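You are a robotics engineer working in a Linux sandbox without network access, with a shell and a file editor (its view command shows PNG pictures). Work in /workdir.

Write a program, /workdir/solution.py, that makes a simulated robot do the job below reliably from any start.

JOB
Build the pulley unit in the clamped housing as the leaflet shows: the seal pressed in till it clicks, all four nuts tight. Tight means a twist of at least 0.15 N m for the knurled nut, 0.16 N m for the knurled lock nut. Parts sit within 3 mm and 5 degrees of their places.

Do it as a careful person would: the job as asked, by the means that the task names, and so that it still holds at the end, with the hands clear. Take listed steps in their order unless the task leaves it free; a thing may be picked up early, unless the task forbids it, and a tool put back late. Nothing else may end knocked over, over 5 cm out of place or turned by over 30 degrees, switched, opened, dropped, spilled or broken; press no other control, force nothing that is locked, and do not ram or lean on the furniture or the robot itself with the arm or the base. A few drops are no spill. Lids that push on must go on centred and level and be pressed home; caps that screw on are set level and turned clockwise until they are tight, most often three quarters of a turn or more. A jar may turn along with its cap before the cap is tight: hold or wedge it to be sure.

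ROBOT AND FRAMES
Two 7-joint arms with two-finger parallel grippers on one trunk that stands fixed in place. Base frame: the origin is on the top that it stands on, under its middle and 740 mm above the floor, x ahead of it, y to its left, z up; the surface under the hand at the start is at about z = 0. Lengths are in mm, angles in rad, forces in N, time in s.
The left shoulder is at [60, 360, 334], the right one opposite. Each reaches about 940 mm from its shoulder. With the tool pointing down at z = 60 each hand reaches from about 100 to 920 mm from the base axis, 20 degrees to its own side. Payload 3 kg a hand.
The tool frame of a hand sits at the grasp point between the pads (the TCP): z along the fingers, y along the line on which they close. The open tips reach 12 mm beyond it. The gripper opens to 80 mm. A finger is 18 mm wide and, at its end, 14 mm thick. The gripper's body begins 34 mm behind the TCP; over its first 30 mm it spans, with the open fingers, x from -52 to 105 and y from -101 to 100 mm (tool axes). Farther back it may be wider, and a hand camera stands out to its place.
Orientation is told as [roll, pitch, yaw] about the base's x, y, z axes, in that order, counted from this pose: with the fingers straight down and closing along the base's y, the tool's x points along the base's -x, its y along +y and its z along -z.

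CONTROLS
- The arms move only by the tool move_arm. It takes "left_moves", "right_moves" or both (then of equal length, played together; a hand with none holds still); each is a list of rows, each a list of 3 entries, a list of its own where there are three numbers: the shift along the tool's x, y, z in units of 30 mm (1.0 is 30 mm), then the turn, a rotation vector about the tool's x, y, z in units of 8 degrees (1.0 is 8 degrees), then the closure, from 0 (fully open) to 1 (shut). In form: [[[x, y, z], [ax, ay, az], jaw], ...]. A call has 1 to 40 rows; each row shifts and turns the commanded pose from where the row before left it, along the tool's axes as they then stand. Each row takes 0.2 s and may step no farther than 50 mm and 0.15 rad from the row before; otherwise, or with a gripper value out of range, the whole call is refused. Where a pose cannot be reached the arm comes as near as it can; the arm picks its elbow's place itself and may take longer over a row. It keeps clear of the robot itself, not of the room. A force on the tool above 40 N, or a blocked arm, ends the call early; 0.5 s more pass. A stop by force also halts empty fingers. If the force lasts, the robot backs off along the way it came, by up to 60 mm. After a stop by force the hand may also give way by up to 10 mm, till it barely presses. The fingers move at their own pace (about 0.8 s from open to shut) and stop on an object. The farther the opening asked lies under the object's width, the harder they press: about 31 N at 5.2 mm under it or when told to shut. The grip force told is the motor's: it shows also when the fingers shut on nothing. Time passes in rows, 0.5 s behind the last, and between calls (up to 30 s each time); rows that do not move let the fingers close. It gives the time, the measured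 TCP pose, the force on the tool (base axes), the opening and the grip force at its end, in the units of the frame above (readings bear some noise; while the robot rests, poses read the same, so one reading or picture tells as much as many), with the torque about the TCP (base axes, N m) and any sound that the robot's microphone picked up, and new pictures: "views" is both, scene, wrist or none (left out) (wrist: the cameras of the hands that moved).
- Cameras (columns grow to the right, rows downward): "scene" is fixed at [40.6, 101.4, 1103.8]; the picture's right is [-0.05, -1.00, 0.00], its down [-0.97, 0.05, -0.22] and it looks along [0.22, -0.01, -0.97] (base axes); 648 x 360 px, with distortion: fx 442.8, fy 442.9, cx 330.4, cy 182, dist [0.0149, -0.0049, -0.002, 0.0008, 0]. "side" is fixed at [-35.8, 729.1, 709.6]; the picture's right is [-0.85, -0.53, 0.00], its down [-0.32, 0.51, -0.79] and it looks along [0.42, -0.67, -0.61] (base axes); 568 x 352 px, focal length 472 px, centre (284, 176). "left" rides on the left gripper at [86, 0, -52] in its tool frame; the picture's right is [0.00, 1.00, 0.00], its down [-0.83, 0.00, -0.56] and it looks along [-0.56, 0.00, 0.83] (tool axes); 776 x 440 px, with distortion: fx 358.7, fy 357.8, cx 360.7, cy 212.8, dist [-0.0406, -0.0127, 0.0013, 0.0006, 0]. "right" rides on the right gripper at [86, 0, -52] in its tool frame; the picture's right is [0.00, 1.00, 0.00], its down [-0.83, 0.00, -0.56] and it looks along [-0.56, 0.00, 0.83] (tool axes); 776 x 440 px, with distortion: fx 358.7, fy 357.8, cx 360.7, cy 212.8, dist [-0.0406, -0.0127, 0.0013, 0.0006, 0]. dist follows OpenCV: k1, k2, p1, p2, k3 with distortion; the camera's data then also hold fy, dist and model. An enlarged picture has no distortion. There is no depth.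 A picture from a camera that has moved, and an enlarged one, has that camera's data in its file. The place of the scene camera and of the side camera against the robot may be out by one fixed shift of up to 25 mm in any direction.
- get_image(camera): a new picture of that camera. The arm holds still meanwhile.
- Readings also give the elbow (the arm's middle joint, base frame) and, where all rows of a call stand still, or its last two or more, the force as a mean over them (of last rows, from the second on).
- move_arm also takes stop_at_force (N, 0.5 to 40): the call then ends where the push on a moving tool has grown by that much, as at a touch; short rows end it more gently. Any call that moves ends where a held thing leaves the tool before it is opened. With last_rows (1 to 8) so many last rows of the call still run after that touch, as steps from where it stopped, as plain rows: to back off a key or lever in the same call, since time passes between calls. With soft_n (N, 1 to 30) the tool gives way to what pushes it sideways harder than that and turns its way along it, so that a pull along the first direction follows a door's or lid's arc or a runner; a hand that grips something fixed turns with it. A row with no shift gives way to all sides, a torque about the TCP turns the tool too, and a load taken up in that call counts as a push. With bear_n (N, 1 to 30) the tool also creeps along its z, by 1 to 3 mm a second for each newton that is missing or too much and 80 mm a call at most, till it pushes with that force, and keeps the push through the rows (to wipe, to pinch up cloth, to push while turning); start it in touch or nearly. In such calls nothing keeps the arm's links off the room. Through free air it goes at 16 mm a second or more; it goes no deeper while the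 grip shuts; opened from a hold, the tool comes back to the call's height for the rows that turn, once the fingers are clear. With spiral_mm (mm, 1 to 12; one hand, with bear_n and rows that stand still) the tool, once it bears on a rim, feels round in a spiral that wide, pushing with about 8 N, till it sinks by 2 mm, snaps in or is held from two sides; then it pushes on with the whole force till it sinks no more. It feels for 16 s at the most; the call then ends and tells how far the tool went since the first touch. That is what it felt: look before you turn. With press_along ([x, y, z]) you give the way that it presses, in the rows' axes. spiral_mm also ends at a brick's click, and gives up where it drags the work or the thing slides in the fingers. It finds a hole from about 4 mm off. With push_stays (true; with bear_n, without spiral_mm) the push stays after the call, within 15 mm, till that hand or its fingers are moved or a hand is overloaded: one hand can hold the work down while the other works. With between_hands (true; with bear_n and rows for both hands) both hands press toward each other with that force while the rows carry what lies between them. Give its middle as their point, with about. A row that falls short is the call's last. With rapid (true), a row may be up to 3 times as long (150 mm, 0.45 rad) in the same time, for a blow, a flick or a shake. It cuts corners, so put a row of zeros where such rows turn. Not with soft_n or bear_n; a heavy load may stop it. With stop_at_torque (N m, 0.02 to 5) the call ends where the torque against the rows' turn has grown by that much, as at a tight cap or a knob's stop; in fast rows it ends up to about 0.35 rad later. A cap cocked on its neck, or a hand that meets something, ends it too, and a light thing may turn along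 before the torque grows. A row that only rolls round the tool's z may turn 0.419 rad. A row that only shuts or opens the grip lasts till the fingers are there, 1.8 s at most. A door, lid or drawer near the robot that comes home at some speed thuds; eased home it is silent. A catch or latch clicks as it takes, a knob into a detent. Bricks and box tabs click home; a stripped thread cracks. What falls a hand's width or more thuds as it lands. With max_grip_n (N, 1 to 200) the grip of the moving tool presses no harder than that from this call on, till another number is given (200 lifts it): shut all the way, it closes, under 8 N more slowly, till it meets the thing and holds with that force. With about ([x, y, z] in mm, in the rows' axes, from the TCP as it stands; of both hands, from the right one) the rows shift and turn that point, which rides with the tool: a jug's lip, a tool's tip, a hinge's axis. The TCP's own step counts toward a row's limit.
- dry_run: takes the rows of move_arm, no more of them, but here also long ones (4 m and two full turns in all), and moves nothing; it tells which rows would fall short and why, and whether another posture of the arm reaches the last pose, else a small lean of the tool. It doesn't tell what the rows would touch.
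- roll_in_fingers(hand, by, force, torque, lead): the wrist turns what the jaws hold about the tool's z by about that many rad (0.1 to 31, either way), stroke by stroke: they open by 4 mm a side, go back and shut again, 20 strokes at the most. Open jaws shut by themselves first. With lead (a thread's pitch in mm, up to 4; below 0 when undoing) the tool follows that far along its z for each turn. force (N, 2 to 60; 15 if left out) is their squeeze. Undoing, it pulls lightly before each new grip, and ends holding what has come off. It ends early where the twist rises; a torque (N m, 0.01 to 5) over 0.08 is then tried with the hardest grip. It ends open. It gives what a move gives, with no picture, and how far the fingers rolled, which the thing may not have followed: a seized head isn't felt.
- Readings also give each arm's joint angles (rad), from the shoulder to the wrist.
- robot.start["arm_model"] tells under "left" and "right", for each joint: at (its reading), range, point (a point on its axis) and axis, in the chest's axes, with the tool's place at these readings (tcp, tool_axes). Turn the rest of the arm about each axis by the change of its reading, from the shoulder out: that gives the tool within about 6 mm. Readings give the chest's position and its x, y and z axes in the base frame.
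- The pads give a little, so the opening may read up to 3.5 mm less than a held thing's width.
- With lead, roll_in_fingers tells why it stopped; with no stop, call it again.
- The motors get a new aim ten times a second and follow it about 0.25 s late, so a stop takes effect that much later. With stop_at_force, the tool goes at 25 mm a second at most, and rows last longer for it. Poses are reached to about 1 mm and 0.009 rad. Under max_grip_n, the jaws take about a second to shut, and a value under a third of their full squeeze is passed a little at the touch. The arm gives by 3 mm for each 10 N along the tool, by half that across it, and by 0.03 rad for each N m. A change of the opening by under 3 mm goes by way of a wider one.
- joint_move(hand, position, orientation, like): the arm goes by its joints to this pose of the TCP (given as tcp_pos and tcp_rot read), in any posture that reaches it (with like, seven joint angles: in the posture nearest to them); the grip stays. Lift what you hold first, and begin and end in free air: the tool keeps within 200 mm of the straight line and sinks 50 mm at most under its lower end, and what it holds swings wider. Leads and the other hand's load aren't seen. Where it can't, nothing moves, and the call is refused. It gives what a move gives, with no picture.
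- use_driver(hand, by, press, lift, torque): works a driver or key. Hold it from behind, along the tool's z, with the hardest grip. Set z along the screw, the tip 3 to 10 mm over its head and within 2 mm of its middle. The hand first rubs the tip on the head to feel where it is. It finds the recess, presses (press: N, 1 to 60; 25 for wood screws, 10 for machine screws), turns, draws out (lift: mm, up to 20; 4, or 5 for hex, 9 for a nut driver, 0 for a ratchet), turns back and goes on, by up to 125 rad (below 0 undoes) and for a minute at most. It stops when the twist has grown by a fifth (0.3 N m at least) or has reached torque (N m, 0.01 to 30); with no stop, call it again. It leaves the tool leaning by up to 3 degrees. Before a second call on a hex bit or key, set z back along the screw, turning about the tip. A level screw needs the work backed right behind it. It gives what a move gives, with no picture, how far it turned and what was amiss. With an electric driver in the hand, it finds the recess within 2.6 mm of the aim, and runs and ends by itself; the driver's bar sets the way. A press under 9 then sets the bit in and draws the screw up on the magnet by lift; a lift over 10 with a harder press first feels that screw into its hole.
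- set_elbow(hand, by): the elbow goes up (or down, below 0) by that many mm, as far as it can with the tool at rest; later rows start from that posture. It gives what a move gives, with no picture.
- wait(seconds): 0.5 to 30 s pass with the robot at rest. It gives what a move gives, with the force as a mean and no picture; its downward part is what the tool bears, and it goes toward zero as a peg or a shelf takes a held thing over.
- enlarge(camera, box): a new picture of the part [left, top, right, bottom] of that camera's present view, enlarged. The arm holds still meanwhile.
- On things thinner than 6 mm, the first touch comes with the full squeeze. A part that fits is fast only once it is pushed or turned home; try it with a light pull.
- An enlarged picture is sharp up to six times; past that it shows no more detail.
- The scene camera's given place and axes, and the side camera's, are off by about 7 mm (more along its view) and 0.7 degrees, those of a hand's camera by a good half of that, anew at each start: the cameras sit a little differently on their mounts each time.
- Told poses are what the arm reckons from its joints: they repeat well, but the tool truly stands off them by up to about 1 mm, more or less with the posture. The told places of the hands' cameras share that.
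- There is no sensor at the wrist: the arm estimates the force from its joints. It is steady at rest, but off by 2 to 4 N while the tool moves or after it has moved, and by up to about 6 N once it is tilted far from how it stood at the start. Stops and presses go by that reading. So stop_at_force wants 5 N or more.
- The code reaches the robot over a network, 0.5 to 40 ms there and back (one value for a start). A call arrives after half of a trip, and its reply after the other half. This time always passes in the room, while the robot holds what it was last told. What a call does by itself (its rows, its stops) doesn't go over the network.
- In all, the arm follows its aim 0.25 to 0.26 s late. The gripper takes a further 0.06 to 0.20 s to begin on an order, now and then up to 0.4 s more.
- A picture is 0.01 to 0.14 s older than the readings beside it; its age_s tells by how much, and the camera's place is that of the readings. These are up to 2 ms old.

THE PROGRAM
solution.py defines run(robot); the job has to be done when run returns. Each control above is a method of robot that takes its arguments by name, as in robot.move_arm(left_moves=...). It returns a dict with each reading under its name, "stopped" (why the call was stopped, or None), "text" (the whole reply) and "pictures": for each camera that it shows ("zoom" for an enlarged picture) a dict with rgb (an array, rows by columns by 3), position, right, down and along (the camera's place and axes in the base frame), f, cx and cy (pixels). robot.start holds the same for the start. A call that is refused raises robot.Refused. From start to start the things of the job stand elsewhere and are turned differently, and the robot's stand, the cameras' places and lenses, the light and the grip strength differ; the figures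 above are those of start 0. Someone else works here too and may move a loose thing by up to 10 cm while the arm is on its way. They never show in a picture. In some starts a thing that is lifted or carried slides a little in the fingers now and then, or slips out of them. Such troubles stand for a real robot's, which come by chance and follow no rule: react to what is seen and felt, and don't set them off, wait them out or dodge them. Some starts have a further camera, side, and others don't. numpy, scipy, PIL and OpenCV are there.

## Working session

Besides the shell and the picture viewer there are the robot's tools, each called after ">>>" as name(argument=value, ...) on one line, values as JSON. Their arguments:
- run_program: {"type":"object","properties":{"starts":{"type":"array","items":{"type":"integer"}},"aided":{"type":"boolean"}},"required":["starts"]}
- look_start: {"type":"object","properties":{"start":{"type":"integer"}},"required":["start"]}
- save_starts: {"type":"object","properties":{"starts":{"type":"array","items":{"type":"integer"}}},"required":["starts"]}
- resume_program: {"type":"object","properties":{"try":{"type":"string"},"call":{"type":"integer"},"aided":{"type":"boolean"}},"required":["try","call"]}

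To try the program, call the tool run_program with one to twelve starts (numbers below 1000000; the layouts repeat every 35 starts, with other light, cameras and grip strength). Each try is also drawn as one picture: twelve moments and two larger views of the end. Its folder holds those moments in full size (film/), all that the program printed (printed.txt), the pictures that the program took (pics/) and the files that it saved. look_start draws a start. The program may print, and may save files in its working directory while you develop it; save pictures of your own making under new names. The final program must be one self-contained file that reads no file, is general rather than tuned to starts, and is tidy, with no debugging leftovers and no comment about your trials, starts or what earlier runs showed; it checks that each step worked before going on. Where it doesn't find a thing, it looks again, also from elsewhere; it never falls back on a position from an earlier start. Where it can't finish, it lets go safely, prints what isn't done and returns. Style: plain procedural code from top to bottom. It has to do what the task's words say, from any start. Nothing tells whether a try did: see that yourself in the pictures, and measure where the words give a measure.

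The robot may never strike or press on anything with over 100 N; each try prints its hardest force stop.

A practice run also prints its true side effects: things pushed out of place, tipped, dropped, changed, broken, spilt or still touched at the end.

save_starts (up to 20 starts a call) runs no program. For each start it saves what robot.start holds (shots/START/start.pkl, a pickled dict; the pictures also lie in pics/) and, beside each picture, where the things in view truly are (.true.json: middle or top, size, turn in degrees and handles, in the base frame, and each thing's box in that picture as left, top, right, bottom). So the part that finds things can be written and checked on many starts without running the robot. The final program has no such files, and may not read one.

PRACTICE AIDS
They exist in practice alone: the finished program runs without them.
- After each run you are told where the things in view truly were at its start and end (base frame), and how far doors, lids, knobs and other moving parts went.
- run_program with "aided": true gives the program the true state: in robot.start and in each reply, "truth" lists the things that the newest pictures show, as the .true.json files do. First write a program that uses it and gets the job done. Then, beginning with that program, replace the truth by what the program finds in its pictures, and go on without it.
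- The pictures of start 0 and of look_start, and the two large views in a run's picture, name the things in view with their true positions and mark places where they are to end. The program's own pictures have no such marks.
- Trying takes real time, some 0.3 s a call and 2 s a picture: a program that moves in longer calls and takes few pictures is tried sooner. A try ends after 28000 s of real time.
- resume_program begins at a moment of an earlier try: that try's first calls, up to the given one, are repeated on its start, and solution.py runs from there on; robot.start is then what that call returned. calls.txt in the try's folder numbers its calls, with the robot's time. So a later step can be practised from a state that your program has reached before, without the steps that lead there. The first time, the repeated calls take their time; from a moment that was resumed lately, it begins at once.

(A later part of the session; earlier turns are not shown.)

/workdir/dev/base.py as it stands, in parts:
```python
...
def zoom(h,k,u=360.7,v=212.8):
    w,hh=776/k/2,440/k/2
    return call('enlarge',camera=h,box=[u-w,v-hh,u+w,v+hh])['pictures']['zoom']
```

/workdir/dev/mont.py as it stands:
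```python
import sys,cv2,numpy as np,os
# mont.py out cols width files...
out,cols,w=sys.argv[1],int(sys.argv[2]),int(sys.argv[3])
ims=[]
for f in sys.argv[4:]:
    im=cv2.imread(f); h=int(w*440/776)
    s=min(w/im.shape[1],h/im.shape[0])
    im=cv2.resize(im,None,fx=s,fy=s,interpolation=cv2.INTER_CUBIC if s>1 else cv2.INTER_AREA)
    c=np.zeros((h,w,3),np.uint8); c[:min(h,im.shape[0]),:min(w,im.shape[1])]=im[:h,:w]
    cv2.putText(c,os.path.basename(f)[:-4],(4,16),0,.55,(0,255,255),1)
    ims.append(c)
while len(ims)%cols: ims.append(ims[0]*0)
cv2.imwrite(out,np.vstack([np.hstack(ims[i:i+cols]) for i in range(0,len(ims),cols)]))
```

View /workdir/tmp/a.png

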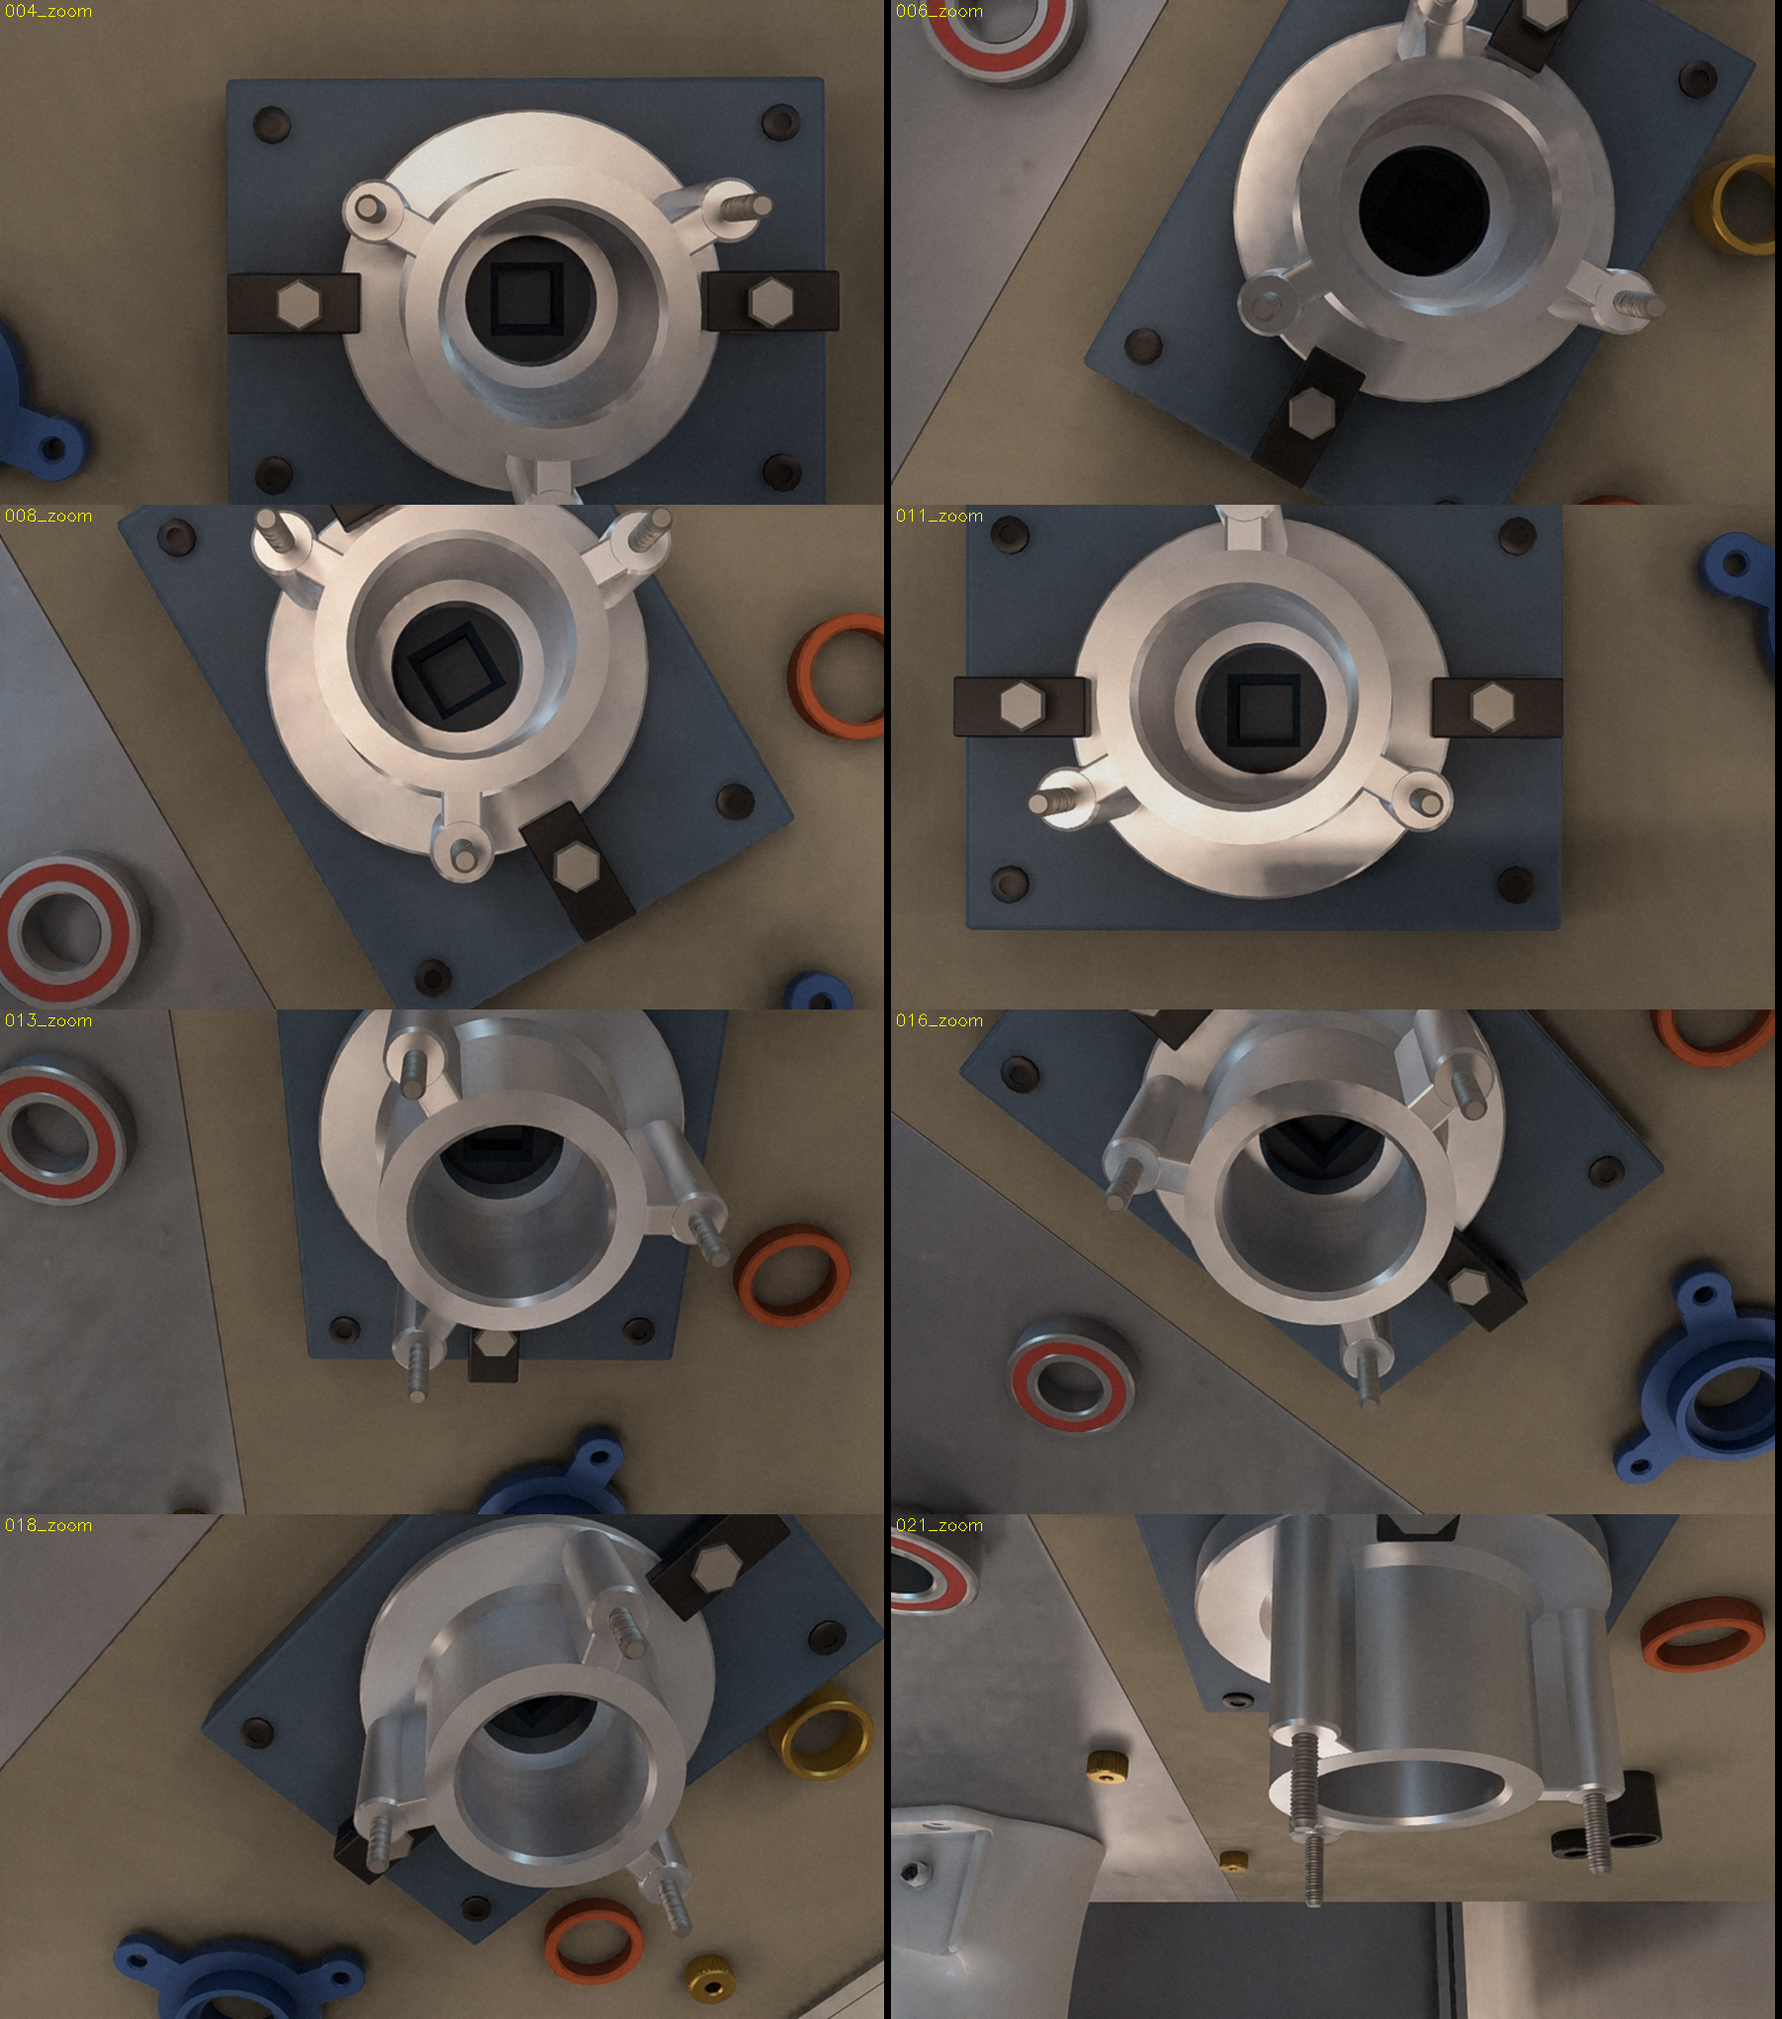

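View /workdir/tmp/b.png

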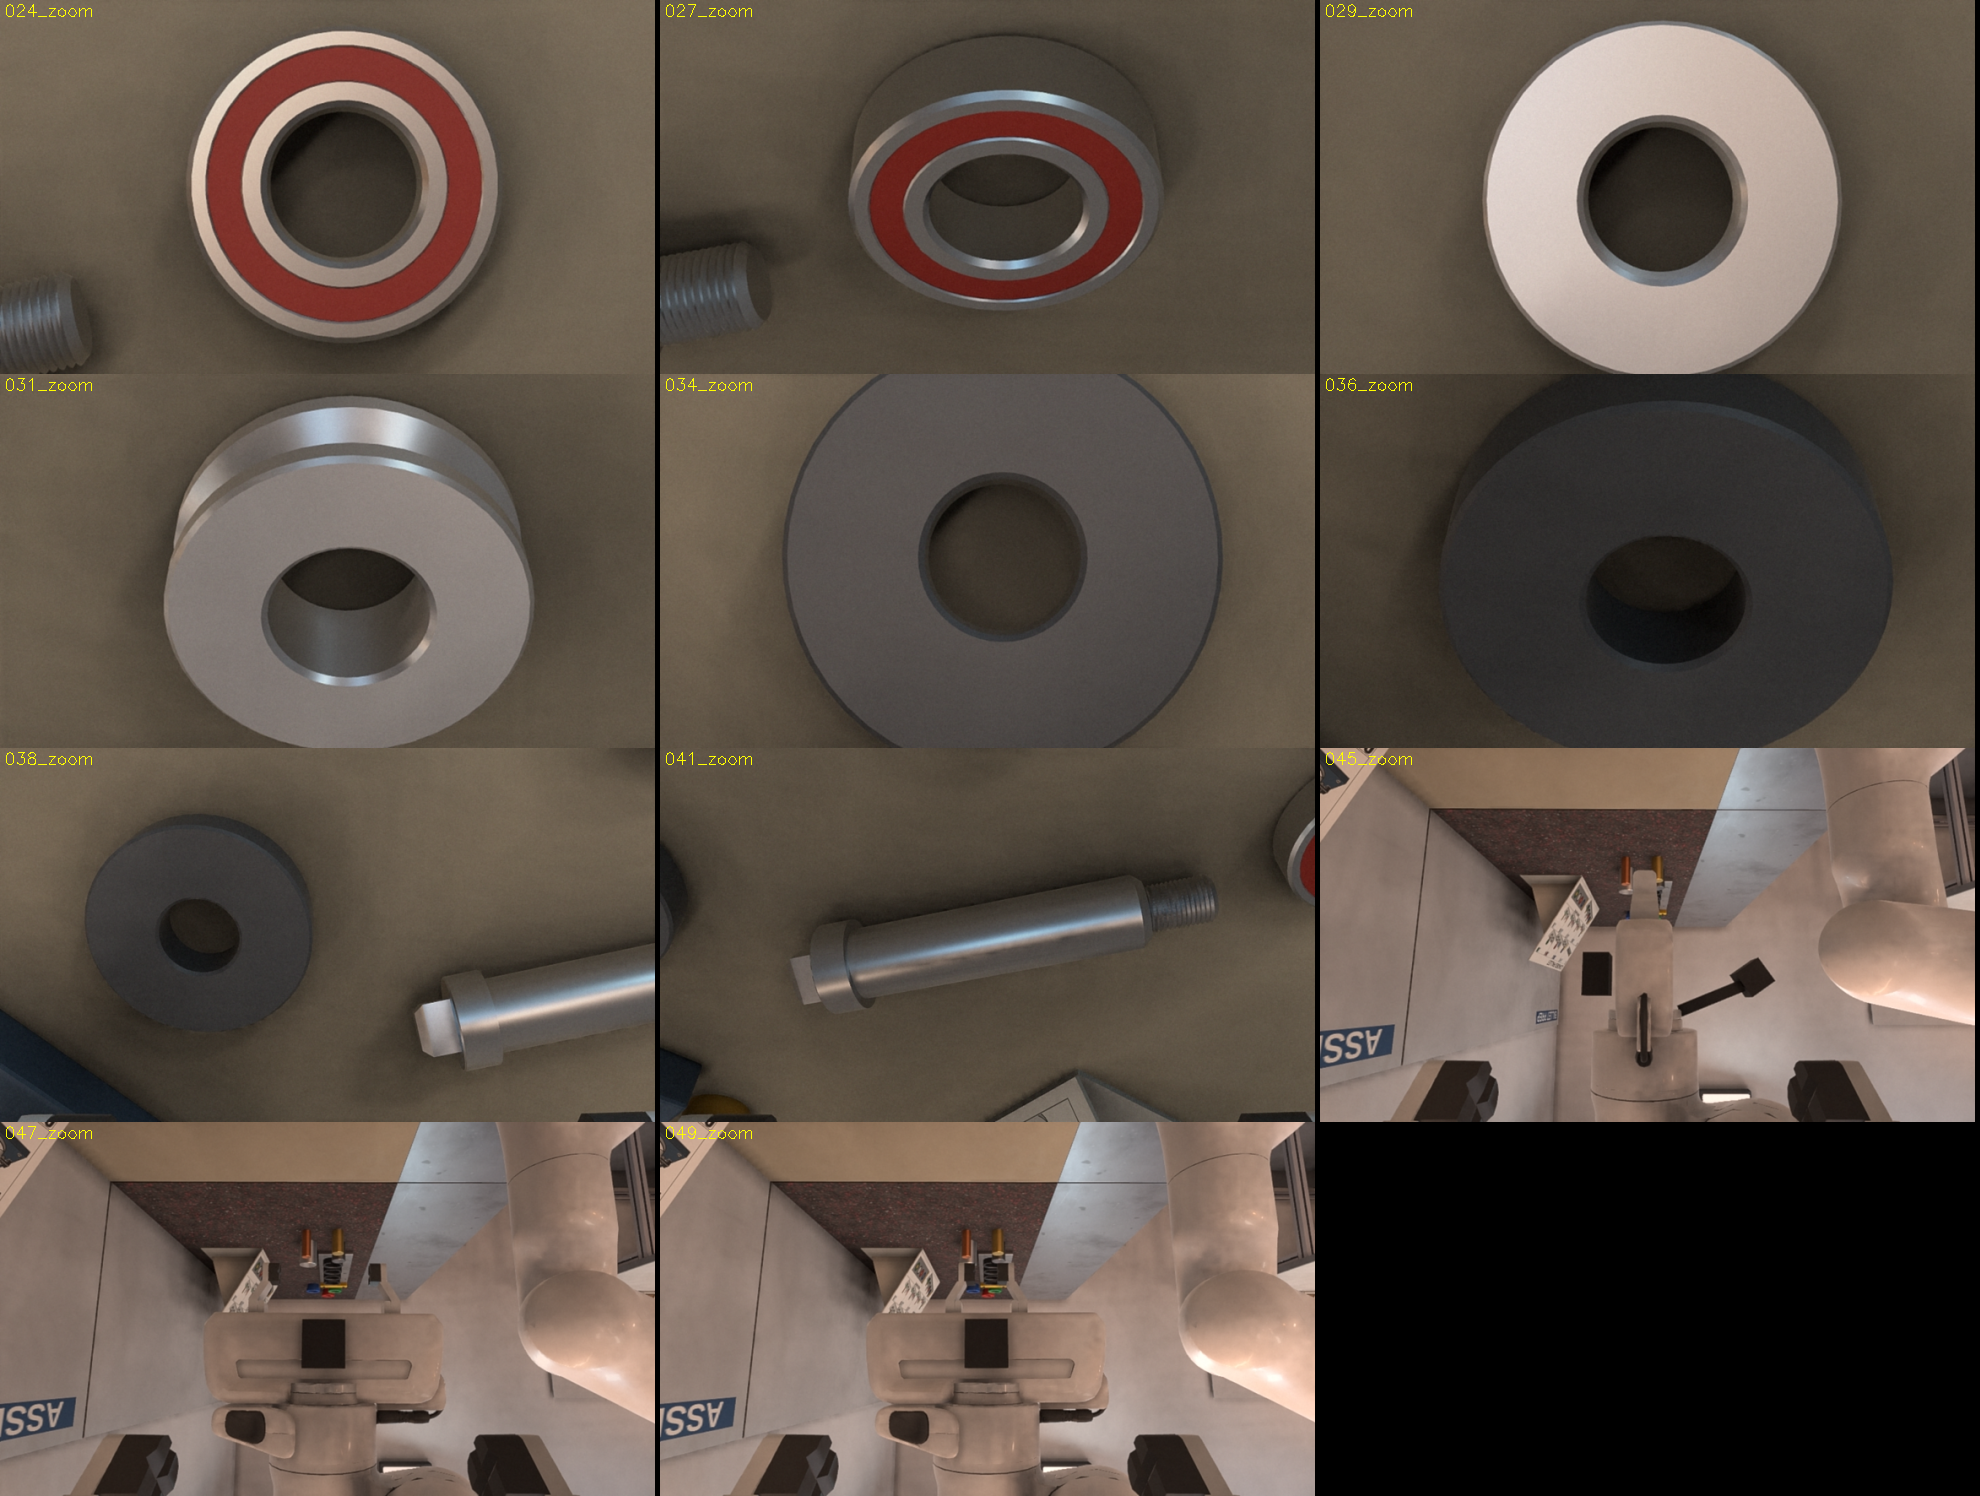

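```bash
cd /workdir; cat > dev/io_.py <<'E'
import json,cv2,numpy as np,glob
def load(f):
    p=json.load(open(f[:-4]+'.json'))
    for k in ('position','right','down','along'): p[k]=np.array(p[k],float)
    p['rgb']=np.ascontiguousarray(cv2.imread(f)[:,:,::-1]); p['name']=f
    return p
def ray(p,u,v):
    d=p['along']+p['right']*(u-p['cx'])/p['f']+p['down']*(v-p['cy'])/p['f']
    return d/np.linalg.norm(d)
def tri(obs):
    A=np.zeros((3,3));b=np.zeros(3)
    for p,u,v in obs:
        d=ray(p,u,v);M=np.eye(3)-np.outer(d,d);A+=M;b+=M@p['position']
    return np.linalg.solve(A,b)
E
cat > tmp/t.py <<'E'
import sys; sys.path.insert(0,'dev')
from io_ import *
F=sorted(glob.glob('runs/005_start12/pics/*zoom.png'))[:8]
P=[load(f) for f in F]
print(P[0]['rgb'].shape,{k:v for k,v in P[0].items() if k!='rgb'})
s=min(900/P[0]['rgb'].shape[1],510/P[0]['rgb'].shape[0])
def o(x,y):
    i=int(y//510)*2+int(x//900); return (P[i],(x%900)/s,(y%510)/s)
pts={'stud+y':[(769,208),(1678,311),(665,522),(1047,812),(416,1103),(1127,1216)],
'stud0':[(1671,311),(667,521),(727,1273),(1488,1122),(688,1950),(1617,1889)],
'studA':[(769,208),(268,522),(1047,812),(416,1103),(1127,1216),(640,1667),(1318,1846)],
'studB':[(371,208),(1277,308),(469,868),(1441,810),(421,1411),(1383,1416),(381,1884),(1327,1922)],
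'hex':[(301,307),(1325,418),(582,875),(1508,713),(500,1356),(1483,1300)],
'bolt--':[(274,126),(1155,351),(437,989),(1530,893),(348,1345)],
'bolt+-':[(276,480),(742,809),(1532,541),(645,1345),(1622,1183),(481,1928)],
'rim':[(558,316),(1444,208),(467,651),(1256,703),(517,1225),(1334,1217),(561,1794),(1421,1806)],
'ledge':[(536,303),(1438,213),(462,673),(1273,715)],
'sock':[(532,301),(461,677),(1276,717)],
}
for k,v in pts.items():
    ob=[o(*a) for a in v]; X=tri(ob)
    print(k,X.round(1),[round(float(np.linalg.norm(np.cross(X-p['position'],ray(p,u,w)))),1) for p,u,w in ob])
E
python3 tmp/t.py
```

```text
(443, 776, 3) {'position': array([299.2,  -0.6, 299.5]), 'right': array([0.0023, 1.    , 0.001 ]), 'down': array([ 1.    , -0.0023,  0.0011]), 'along': array([ 0.0011,  0.001 , -1.    ]), 'f': 776.6, 'cx': 388.4, 'cy': 221.6, 'age_s': 0.021, 'name': 'runs/005_start12/pics/004_zoom.png'}
stud+y [314.7  45.8 162.7] [22.5, 42.8, 43.5, 21.7, 41.5, 25.1]
stud0 [366.4  23.  107.5] [1.6, 1.1, 0.8, 2.5, 2.0, 0.8]
studA [291.6  65.2 108.1] [3.8, 1.0, 2.9, 1.0, 2.2, 2.4, 2.0]
studB [291.9 -19.6 107.7] [3.9, 2.3, 1.9, 2.9, 1.1, 2.0, 1.8, 1.3]
hex [316.1 -44.3  49.4] [3.7, 1.8, 1.4, 3.1, 1.0, 1.4]
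bolt-- [262.  -55.8  26.8] [3.4, 1.4, 2.0, 2.6, 1.1]
bolt+- [370.8 -56.4  23.9] [3.6, 1.2, 2.8, 0.9, 1.5, 1.9]
rim [316.3  22.8  84.3] [4.1, 2.7, 1.7, 2.8, 1.6, 2.1, 3.0, 2.3]
ledge [300.8   1.  283.2] [0.7, 0.6, 0.8, 1.3]
sock [301.1   1.6 273.7] [0.6, 0.8, 1.3]
```

```bash
cd /workdir; cat >> tmp/t.py <<'E'
from scipy.optimize import least_squares
from scipy.spatial.transform import Rotation as Rot
del pts['stud+y']
def proj(p,X,c):
    A=np.array([p['right'],p['down'],p['along']])
    q=(np.atleast_2d(X)-p['position'])@A.T
    q=Rot.from_rotvec(c[3:]/100).apply(q-c[:3])
    return np.c_[p['cx']+p['f']*q[:,0]/q[:,2],p['cy']+p['f']*q[:,1]/q[:,2]]
names=list(pts)
X0=np.array([tri([o(*a) for a in pts[k]]) for k in names]); X0[-2:]=[316,22,25]
def res(x):
    r=[x[:6]*0.05]
    for i,k in enumerate(names):
        for a in pts[k]:
            p,u,v=o(*a); r.append(proj(p,x[6+3*i:9+3*i],x[:6])[0]-[u,v])
    return np.concatenate(r)
so=least_squares(res,np.r_[np.zeros(6),X0.ravel()],loss='soft_l1')
print(so.x[:6].round(2),np.std(so.fun))
for i,k in enumerate(names): print(k,so.x[6+3*i:9+3*i].round(1))
E
python3 tmp/t.py | tail -10
```

```text
[-2.89  0.21  2.78  0.11 -0.01 -1.34] 1.7433007876621351
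stud0 [363.1  21.6 107.9]
studA [290.5  64.6 108.2]
studB [289.7 -19.3 107.7]
hex [313.7 -44.   49.7]
bolt-- [260.2 -54.9  27.4]
bolt+- [367.4 -56.1  26.1]
rim [314.8  22.4  85.1]
ledge [314.   21.7  42.7]
sock [314.2  21.8  30.1]
```

```bash
cd /workdir; python3 dev/mont.py tmp/a.png 1 1552 runs/005_start12/pics/021_zoom.png runs/005_start12/pics/018_zoom.png
```

```text
(no output)
```

View /workdir/tmp/a.png

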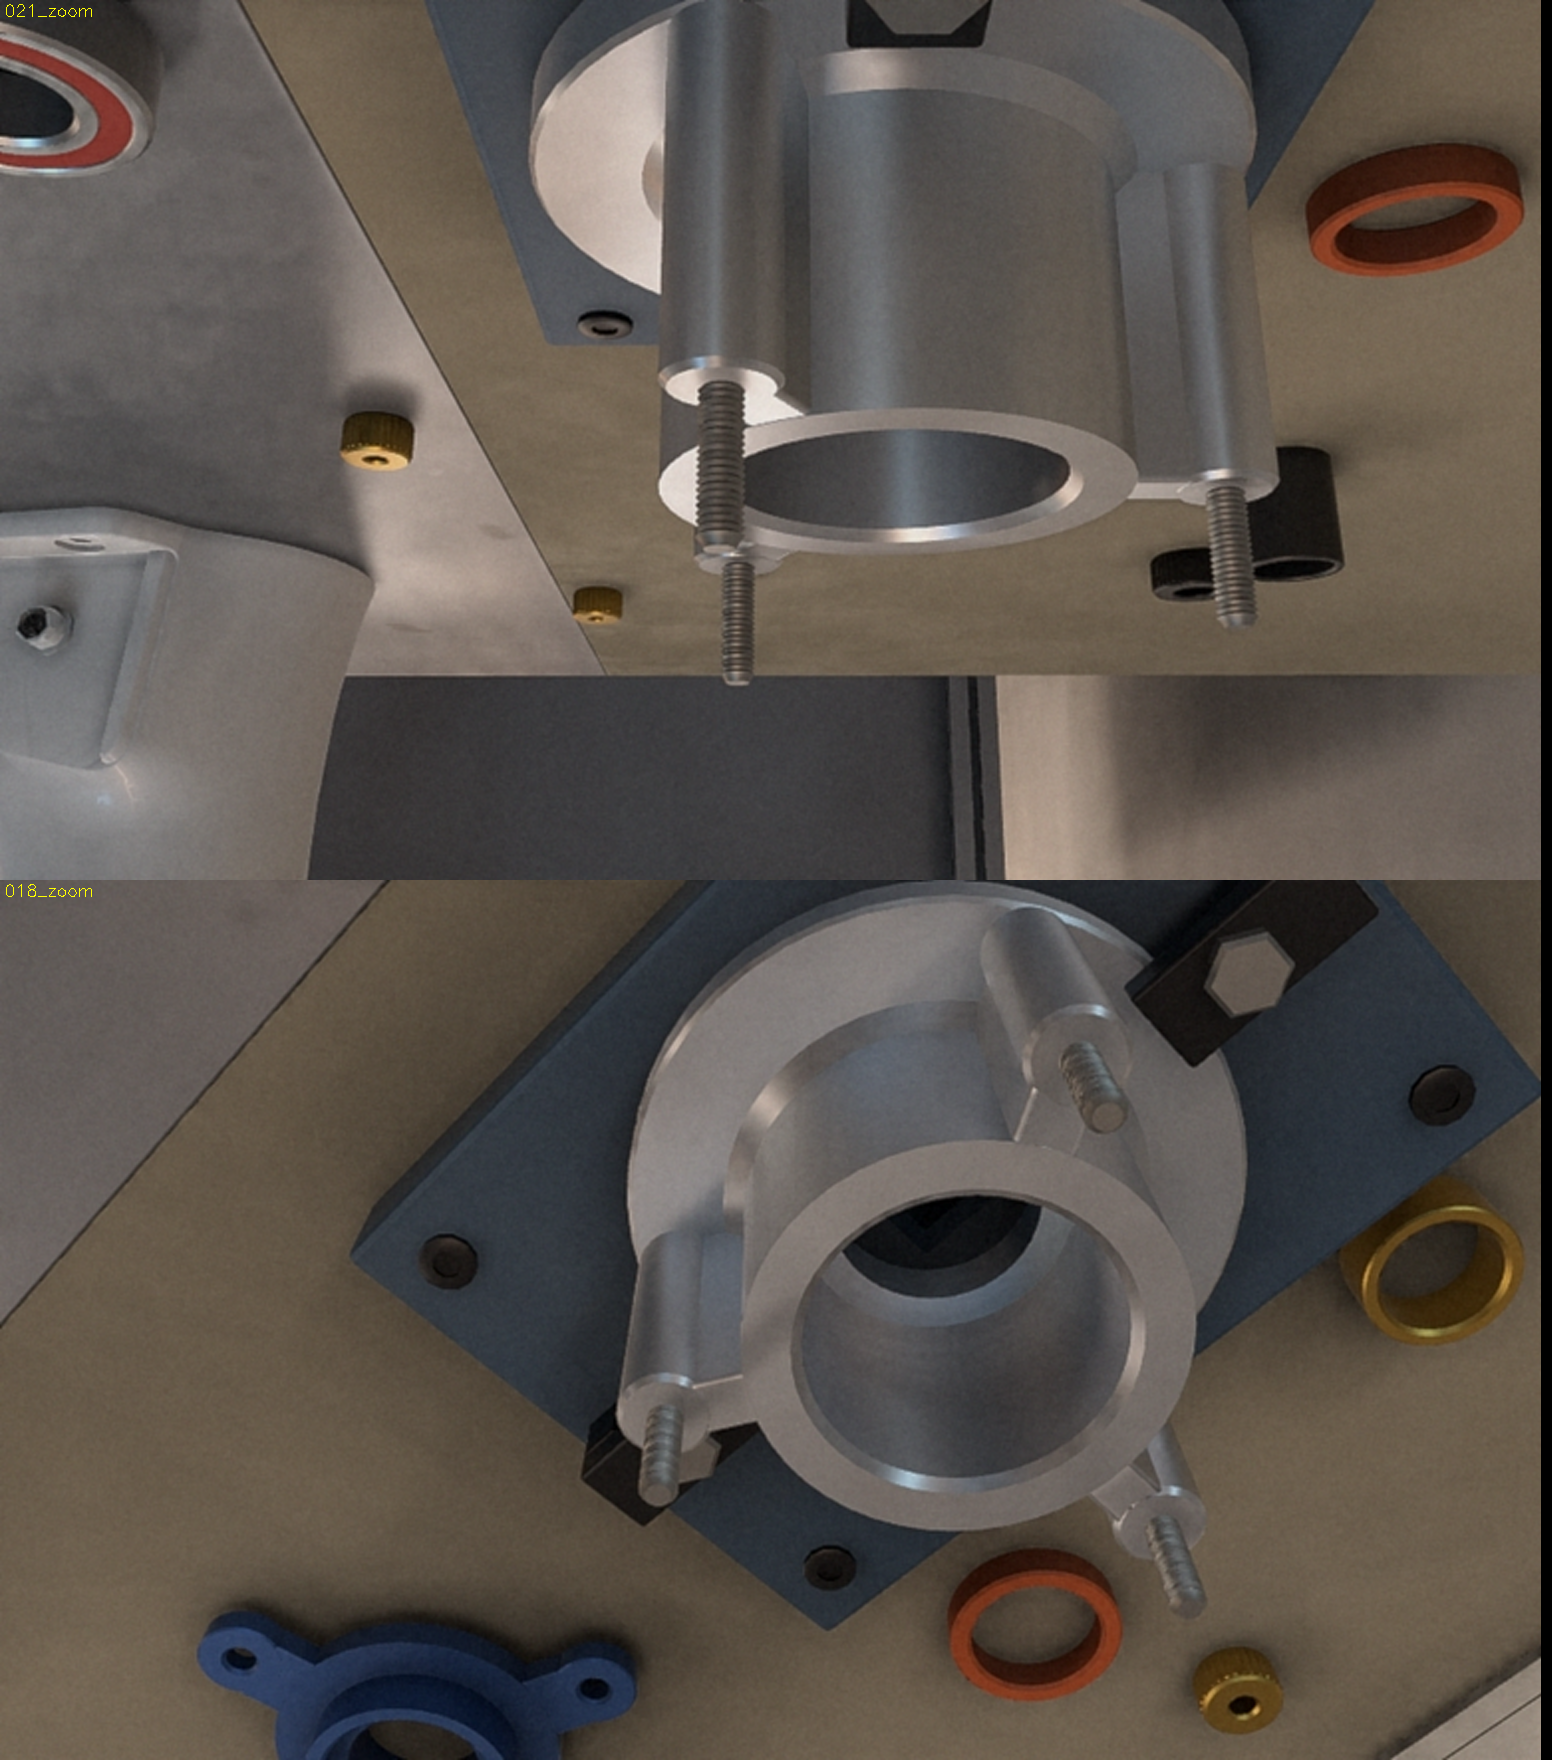

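```bash
cd /workdir; cat > dev/fitdev.py <<'E'
import numpy as np, cv2
from scipy.spatial.transform import Rotation as Rot
from scipy.ndimage import map_coordinates
def proj(p,X,c):
    A=np.array([p['right'],p['down'],p['along']])
    q=(np.atleast_2d(X)-p['position'])@A.T
    q=(q-c[:3])@Rot.from_rotvec(c[3:6]/100).as_matrix().T
    return np.c_[p['cx']+p['f']*q[:,0]/q[:,2]-.5,p['cy']+p['f']*q[:,1]/q[:,2]-.5]
def circ(x,y,z,r,n=60):
    a=np.arange(n)*2*np.pi/n
    P=np.c_[x+r*np.cos(a),y+r*np.sin(a),np.full(n,z)]
    return np.stack([P,P+0.1*np.c_[-np.sin(a),np.cos(a),0*a]],1)
def seg(a,b,n=20):
    a=np.array(a,float);b=np.array(b,float);t=(np.arange(n)+1)/(n+1)
    P=a+t[:,None]*(b-a)
    return np.stack([P,P+0.1*(b-a)/np.linalg.norm(b-a)],1)
def prep(p):
    if 'img' not in p: p['img']=cv2.GaussianBlur(np.sqrt(p['rgb'].astype(np.float32)+4)*16,(0,0),0.8)
    return p['img']
def match(p,uv,n,reach):
    im=prep(p); s=np.arange(-reach-1,reach+1.01,.5)
    t=np.c_[-n[:,1],n[:,0]]
    pr=0
    for k in(-2,0,2):
        q=(uv[:,None]+n[:,None]*s[None,:,None]+k*t[:,None]).astype(np.float32)
        pr=pr+cv2.remap(im,q[...,0],q[...,1],cv2.INTER_LINEAR,borderMode=cv2.BORDER_REPLICATE)/3
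    g=np.linalg.norm(pr[:,2:]-pr[:,:-2],axis=2); s=s[1:-1]
    pk=(g[:,1:-1]>=g[:,2:])&(g[:,1:-1]>g[:,:-2])
    sc=np.where(pk,np.minimum(g[:,1:-1],15)*np.exp(-.5*(s[1:-1]/(reach*.6))**2),0)
    i=sc.argmax(1)+1;j=np.arange(len(uv))
    a,b,c=g[j,i-1],g[j,i],g[j,i+1]
    off=s[i]+.25*(a-c)/np.minimum(a-2*b+c,-1e-6)
    ok=(sc.max(1)>0)&(b>4)&(uv[:,0]>3)&(uv[:,1]>3)&(uv[:,0]<im.shape[1]-4)&(uv[:,1]<im.shape[0]-4)
    return np.clip(off,-reach,reach),ok*np.minimum(b/12,1)
def fit(pics,model,x0,sig,reaches=(8,6,4,3,2,2)):
    """model(x,i)-> (N,2,3) points, cam corr"""
    x=np.array(x0,float);sig=np.array(sig,float)
    for reach in reaches:
        obs=[]
        for i,p in enumerate(pics):
            E,c=model(x,i); uv=proj(p,E[:,0],c);t=proj(p,E[:,1],c)-uv;t/=np.linalg.norm(t,axis=1)[:,None]+1e-12
            n=np.c_[t[:,1],-t[:,0]];off,w=match(p,uv,n,reach);obs.append((uv+n*off[:,None],n,w))
        def res(x):
            out=[]
            for i,p in enumerate(pics):
                E,c=model(x,i);out.append(((proj(p,E[:,0],c)-obs[i][0])*obs[i][1]).sum(1))
            return np.concatenate(out)
        W=np.concatenate([o[2] for o in obs]);r=res(x)
        J=np.stack([(res(x+1e-3*np.eye(len(x))[k])-r)/1e-3 for k in range(len(x))],1);d=np.zeros(len(x))
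        for it in range(8):
            w=W/(1+((r+J@d)/(reach/4))**2)**2
            d=np.linalg.solve(J.T@(J*w[:,None])+np.diag(1/sig**2),-J.T@(w*r)-(x-x0)/sig**2)
        x+=d
    r=res(x);g=(W>0)&(abs(r)<1)
    return x,g.mean(),np.sqrt(np.mean(r[g]**2))
def draw(p,E,c,k=2):
    im=cv2.resize(p['rgb'][:,:,::-1],None,fx=k,fy=k,interpolation=cv2.INTER_CUBIC)
    for u,v in proj(p,E[:,0],c):
        if abs(u)+abs(v)<1e4: cv2.circle(im,(int(((u+.5)*k-.5)*16),int(((v+.5)*k-.5)*16)),12,(0,255,0),-1,cv2.LINE_AA,4)
    return im
E
cat > tmp/t2.py <<'E'
import sys; sys.path.insert(0,'dev')
from io_ import *
from fitdev import *
F=sorted(glob.glob('runs/005_start12/pics/*zoom.png'))[:8]
P=[load(f) for f in F]
G=dict(x=314.5,y=22,yaw=0,zr=85,ro=35,ri=28.2,zl=43,rl=19,zf=36,rf=56,rs=48.6,zs=108,rt=2.4,zb=85,rb=7,bx=53.5,by=77.5,zbo=26.5,rbo=5.7,px=66,py=90,zp=26,hy=66,zh=49.7,rh=7)
names=list(G)
def model(x,i):
    g=dict(zip(names,x[6:]));E=[circ(0,0,g['zr'],g['ro'],90),circ(0,0,g['zr'],g['ri'],90),circ(0,0,g['zf'],g['rf'],90),circ(0,0,g['zl'],g['rl'],60)]
    for a in np.radians([0,120,240]):
        E+=[circ(g['rs']*np.cos(a),g['rs']*np.sin(a),g['zs'],g['rt'],12),circ(g['rs']*np.cos(a),g['rs']*np.sin(a),g['zb'],g['rb'],24)]
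    for a in(-1,1):
        for b in(-1,1): E+=[circ(a*g['bx'],b*g['by'],g['zbo'],g['rbo'],16)]
        E+=[seg([a*g['px'],-g['py'],g['zp']],[a*g['px'],g['py'],g['zp']]),seg([-g['px'],a*g['py'],g['zp']],[g['px'],a*g['py'],g['zp']])]
        h=[[g['rh']*np.cos(t),a*g['hy']+g['rh']*np.sin(t),g['zh']] for t in np.radians(np.arange(7)*60)]
        E+=[seg(h[k],h[k+1],3) for k in range(6)]
    E=np.concatenate(E)@Rot.from_euler('z',g['yaw'],degrees=True).as_matrix().T+[g['x'],g['y'],0]
    return E,x[:6]
x0=np.r_[-2.89,.21,2.78,.11,-.01,-1.34,list(G.values())]
x,q,e=fit(P,model,x0,np.full(len(x0),3.))
print(x[:6].round(2),q,e,{k:round(float(v),2) for k,v in zip(names,x[6:])})
cv2.imwrite('tmp/a.png',np.vstack([np.hstack([cv2.resize(draw(P[i],*model(x,i)),(1000,570),interpolation=cv2.INTER_AREA) for i in r]) for r in[(0,3),(4,6),(2,7)]]))
E
python3 tmp/t2.py
```

```text
[-3.79 -0.17 -1.    0.13 -0.24 -0.41] 0.594457928802589 0.4139008067599707 {'x': 314.35, 'y': 22.77, 'yaw': -0.07, 'zr': 87.89, 'ro': 35.7, 'ri': 27.77, 'zl': 36.16, 'rl': 19.6, 'zf': 34.88, 'rf': 57.51, 'rs': 49.57, 'zs': 108.73, 'rt': 1.93, 'zb': 87.89, 'rb': 6.92, 'bx': 54.56, 'by': 79.36, 'zbo': 24.82, 'rbo': 6.06, 'px': 68.91, 'py': 93.67, 'zp': 23.62, 'hy': 67.05, 'zh': 48.48, 'rh': 7.32}
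```

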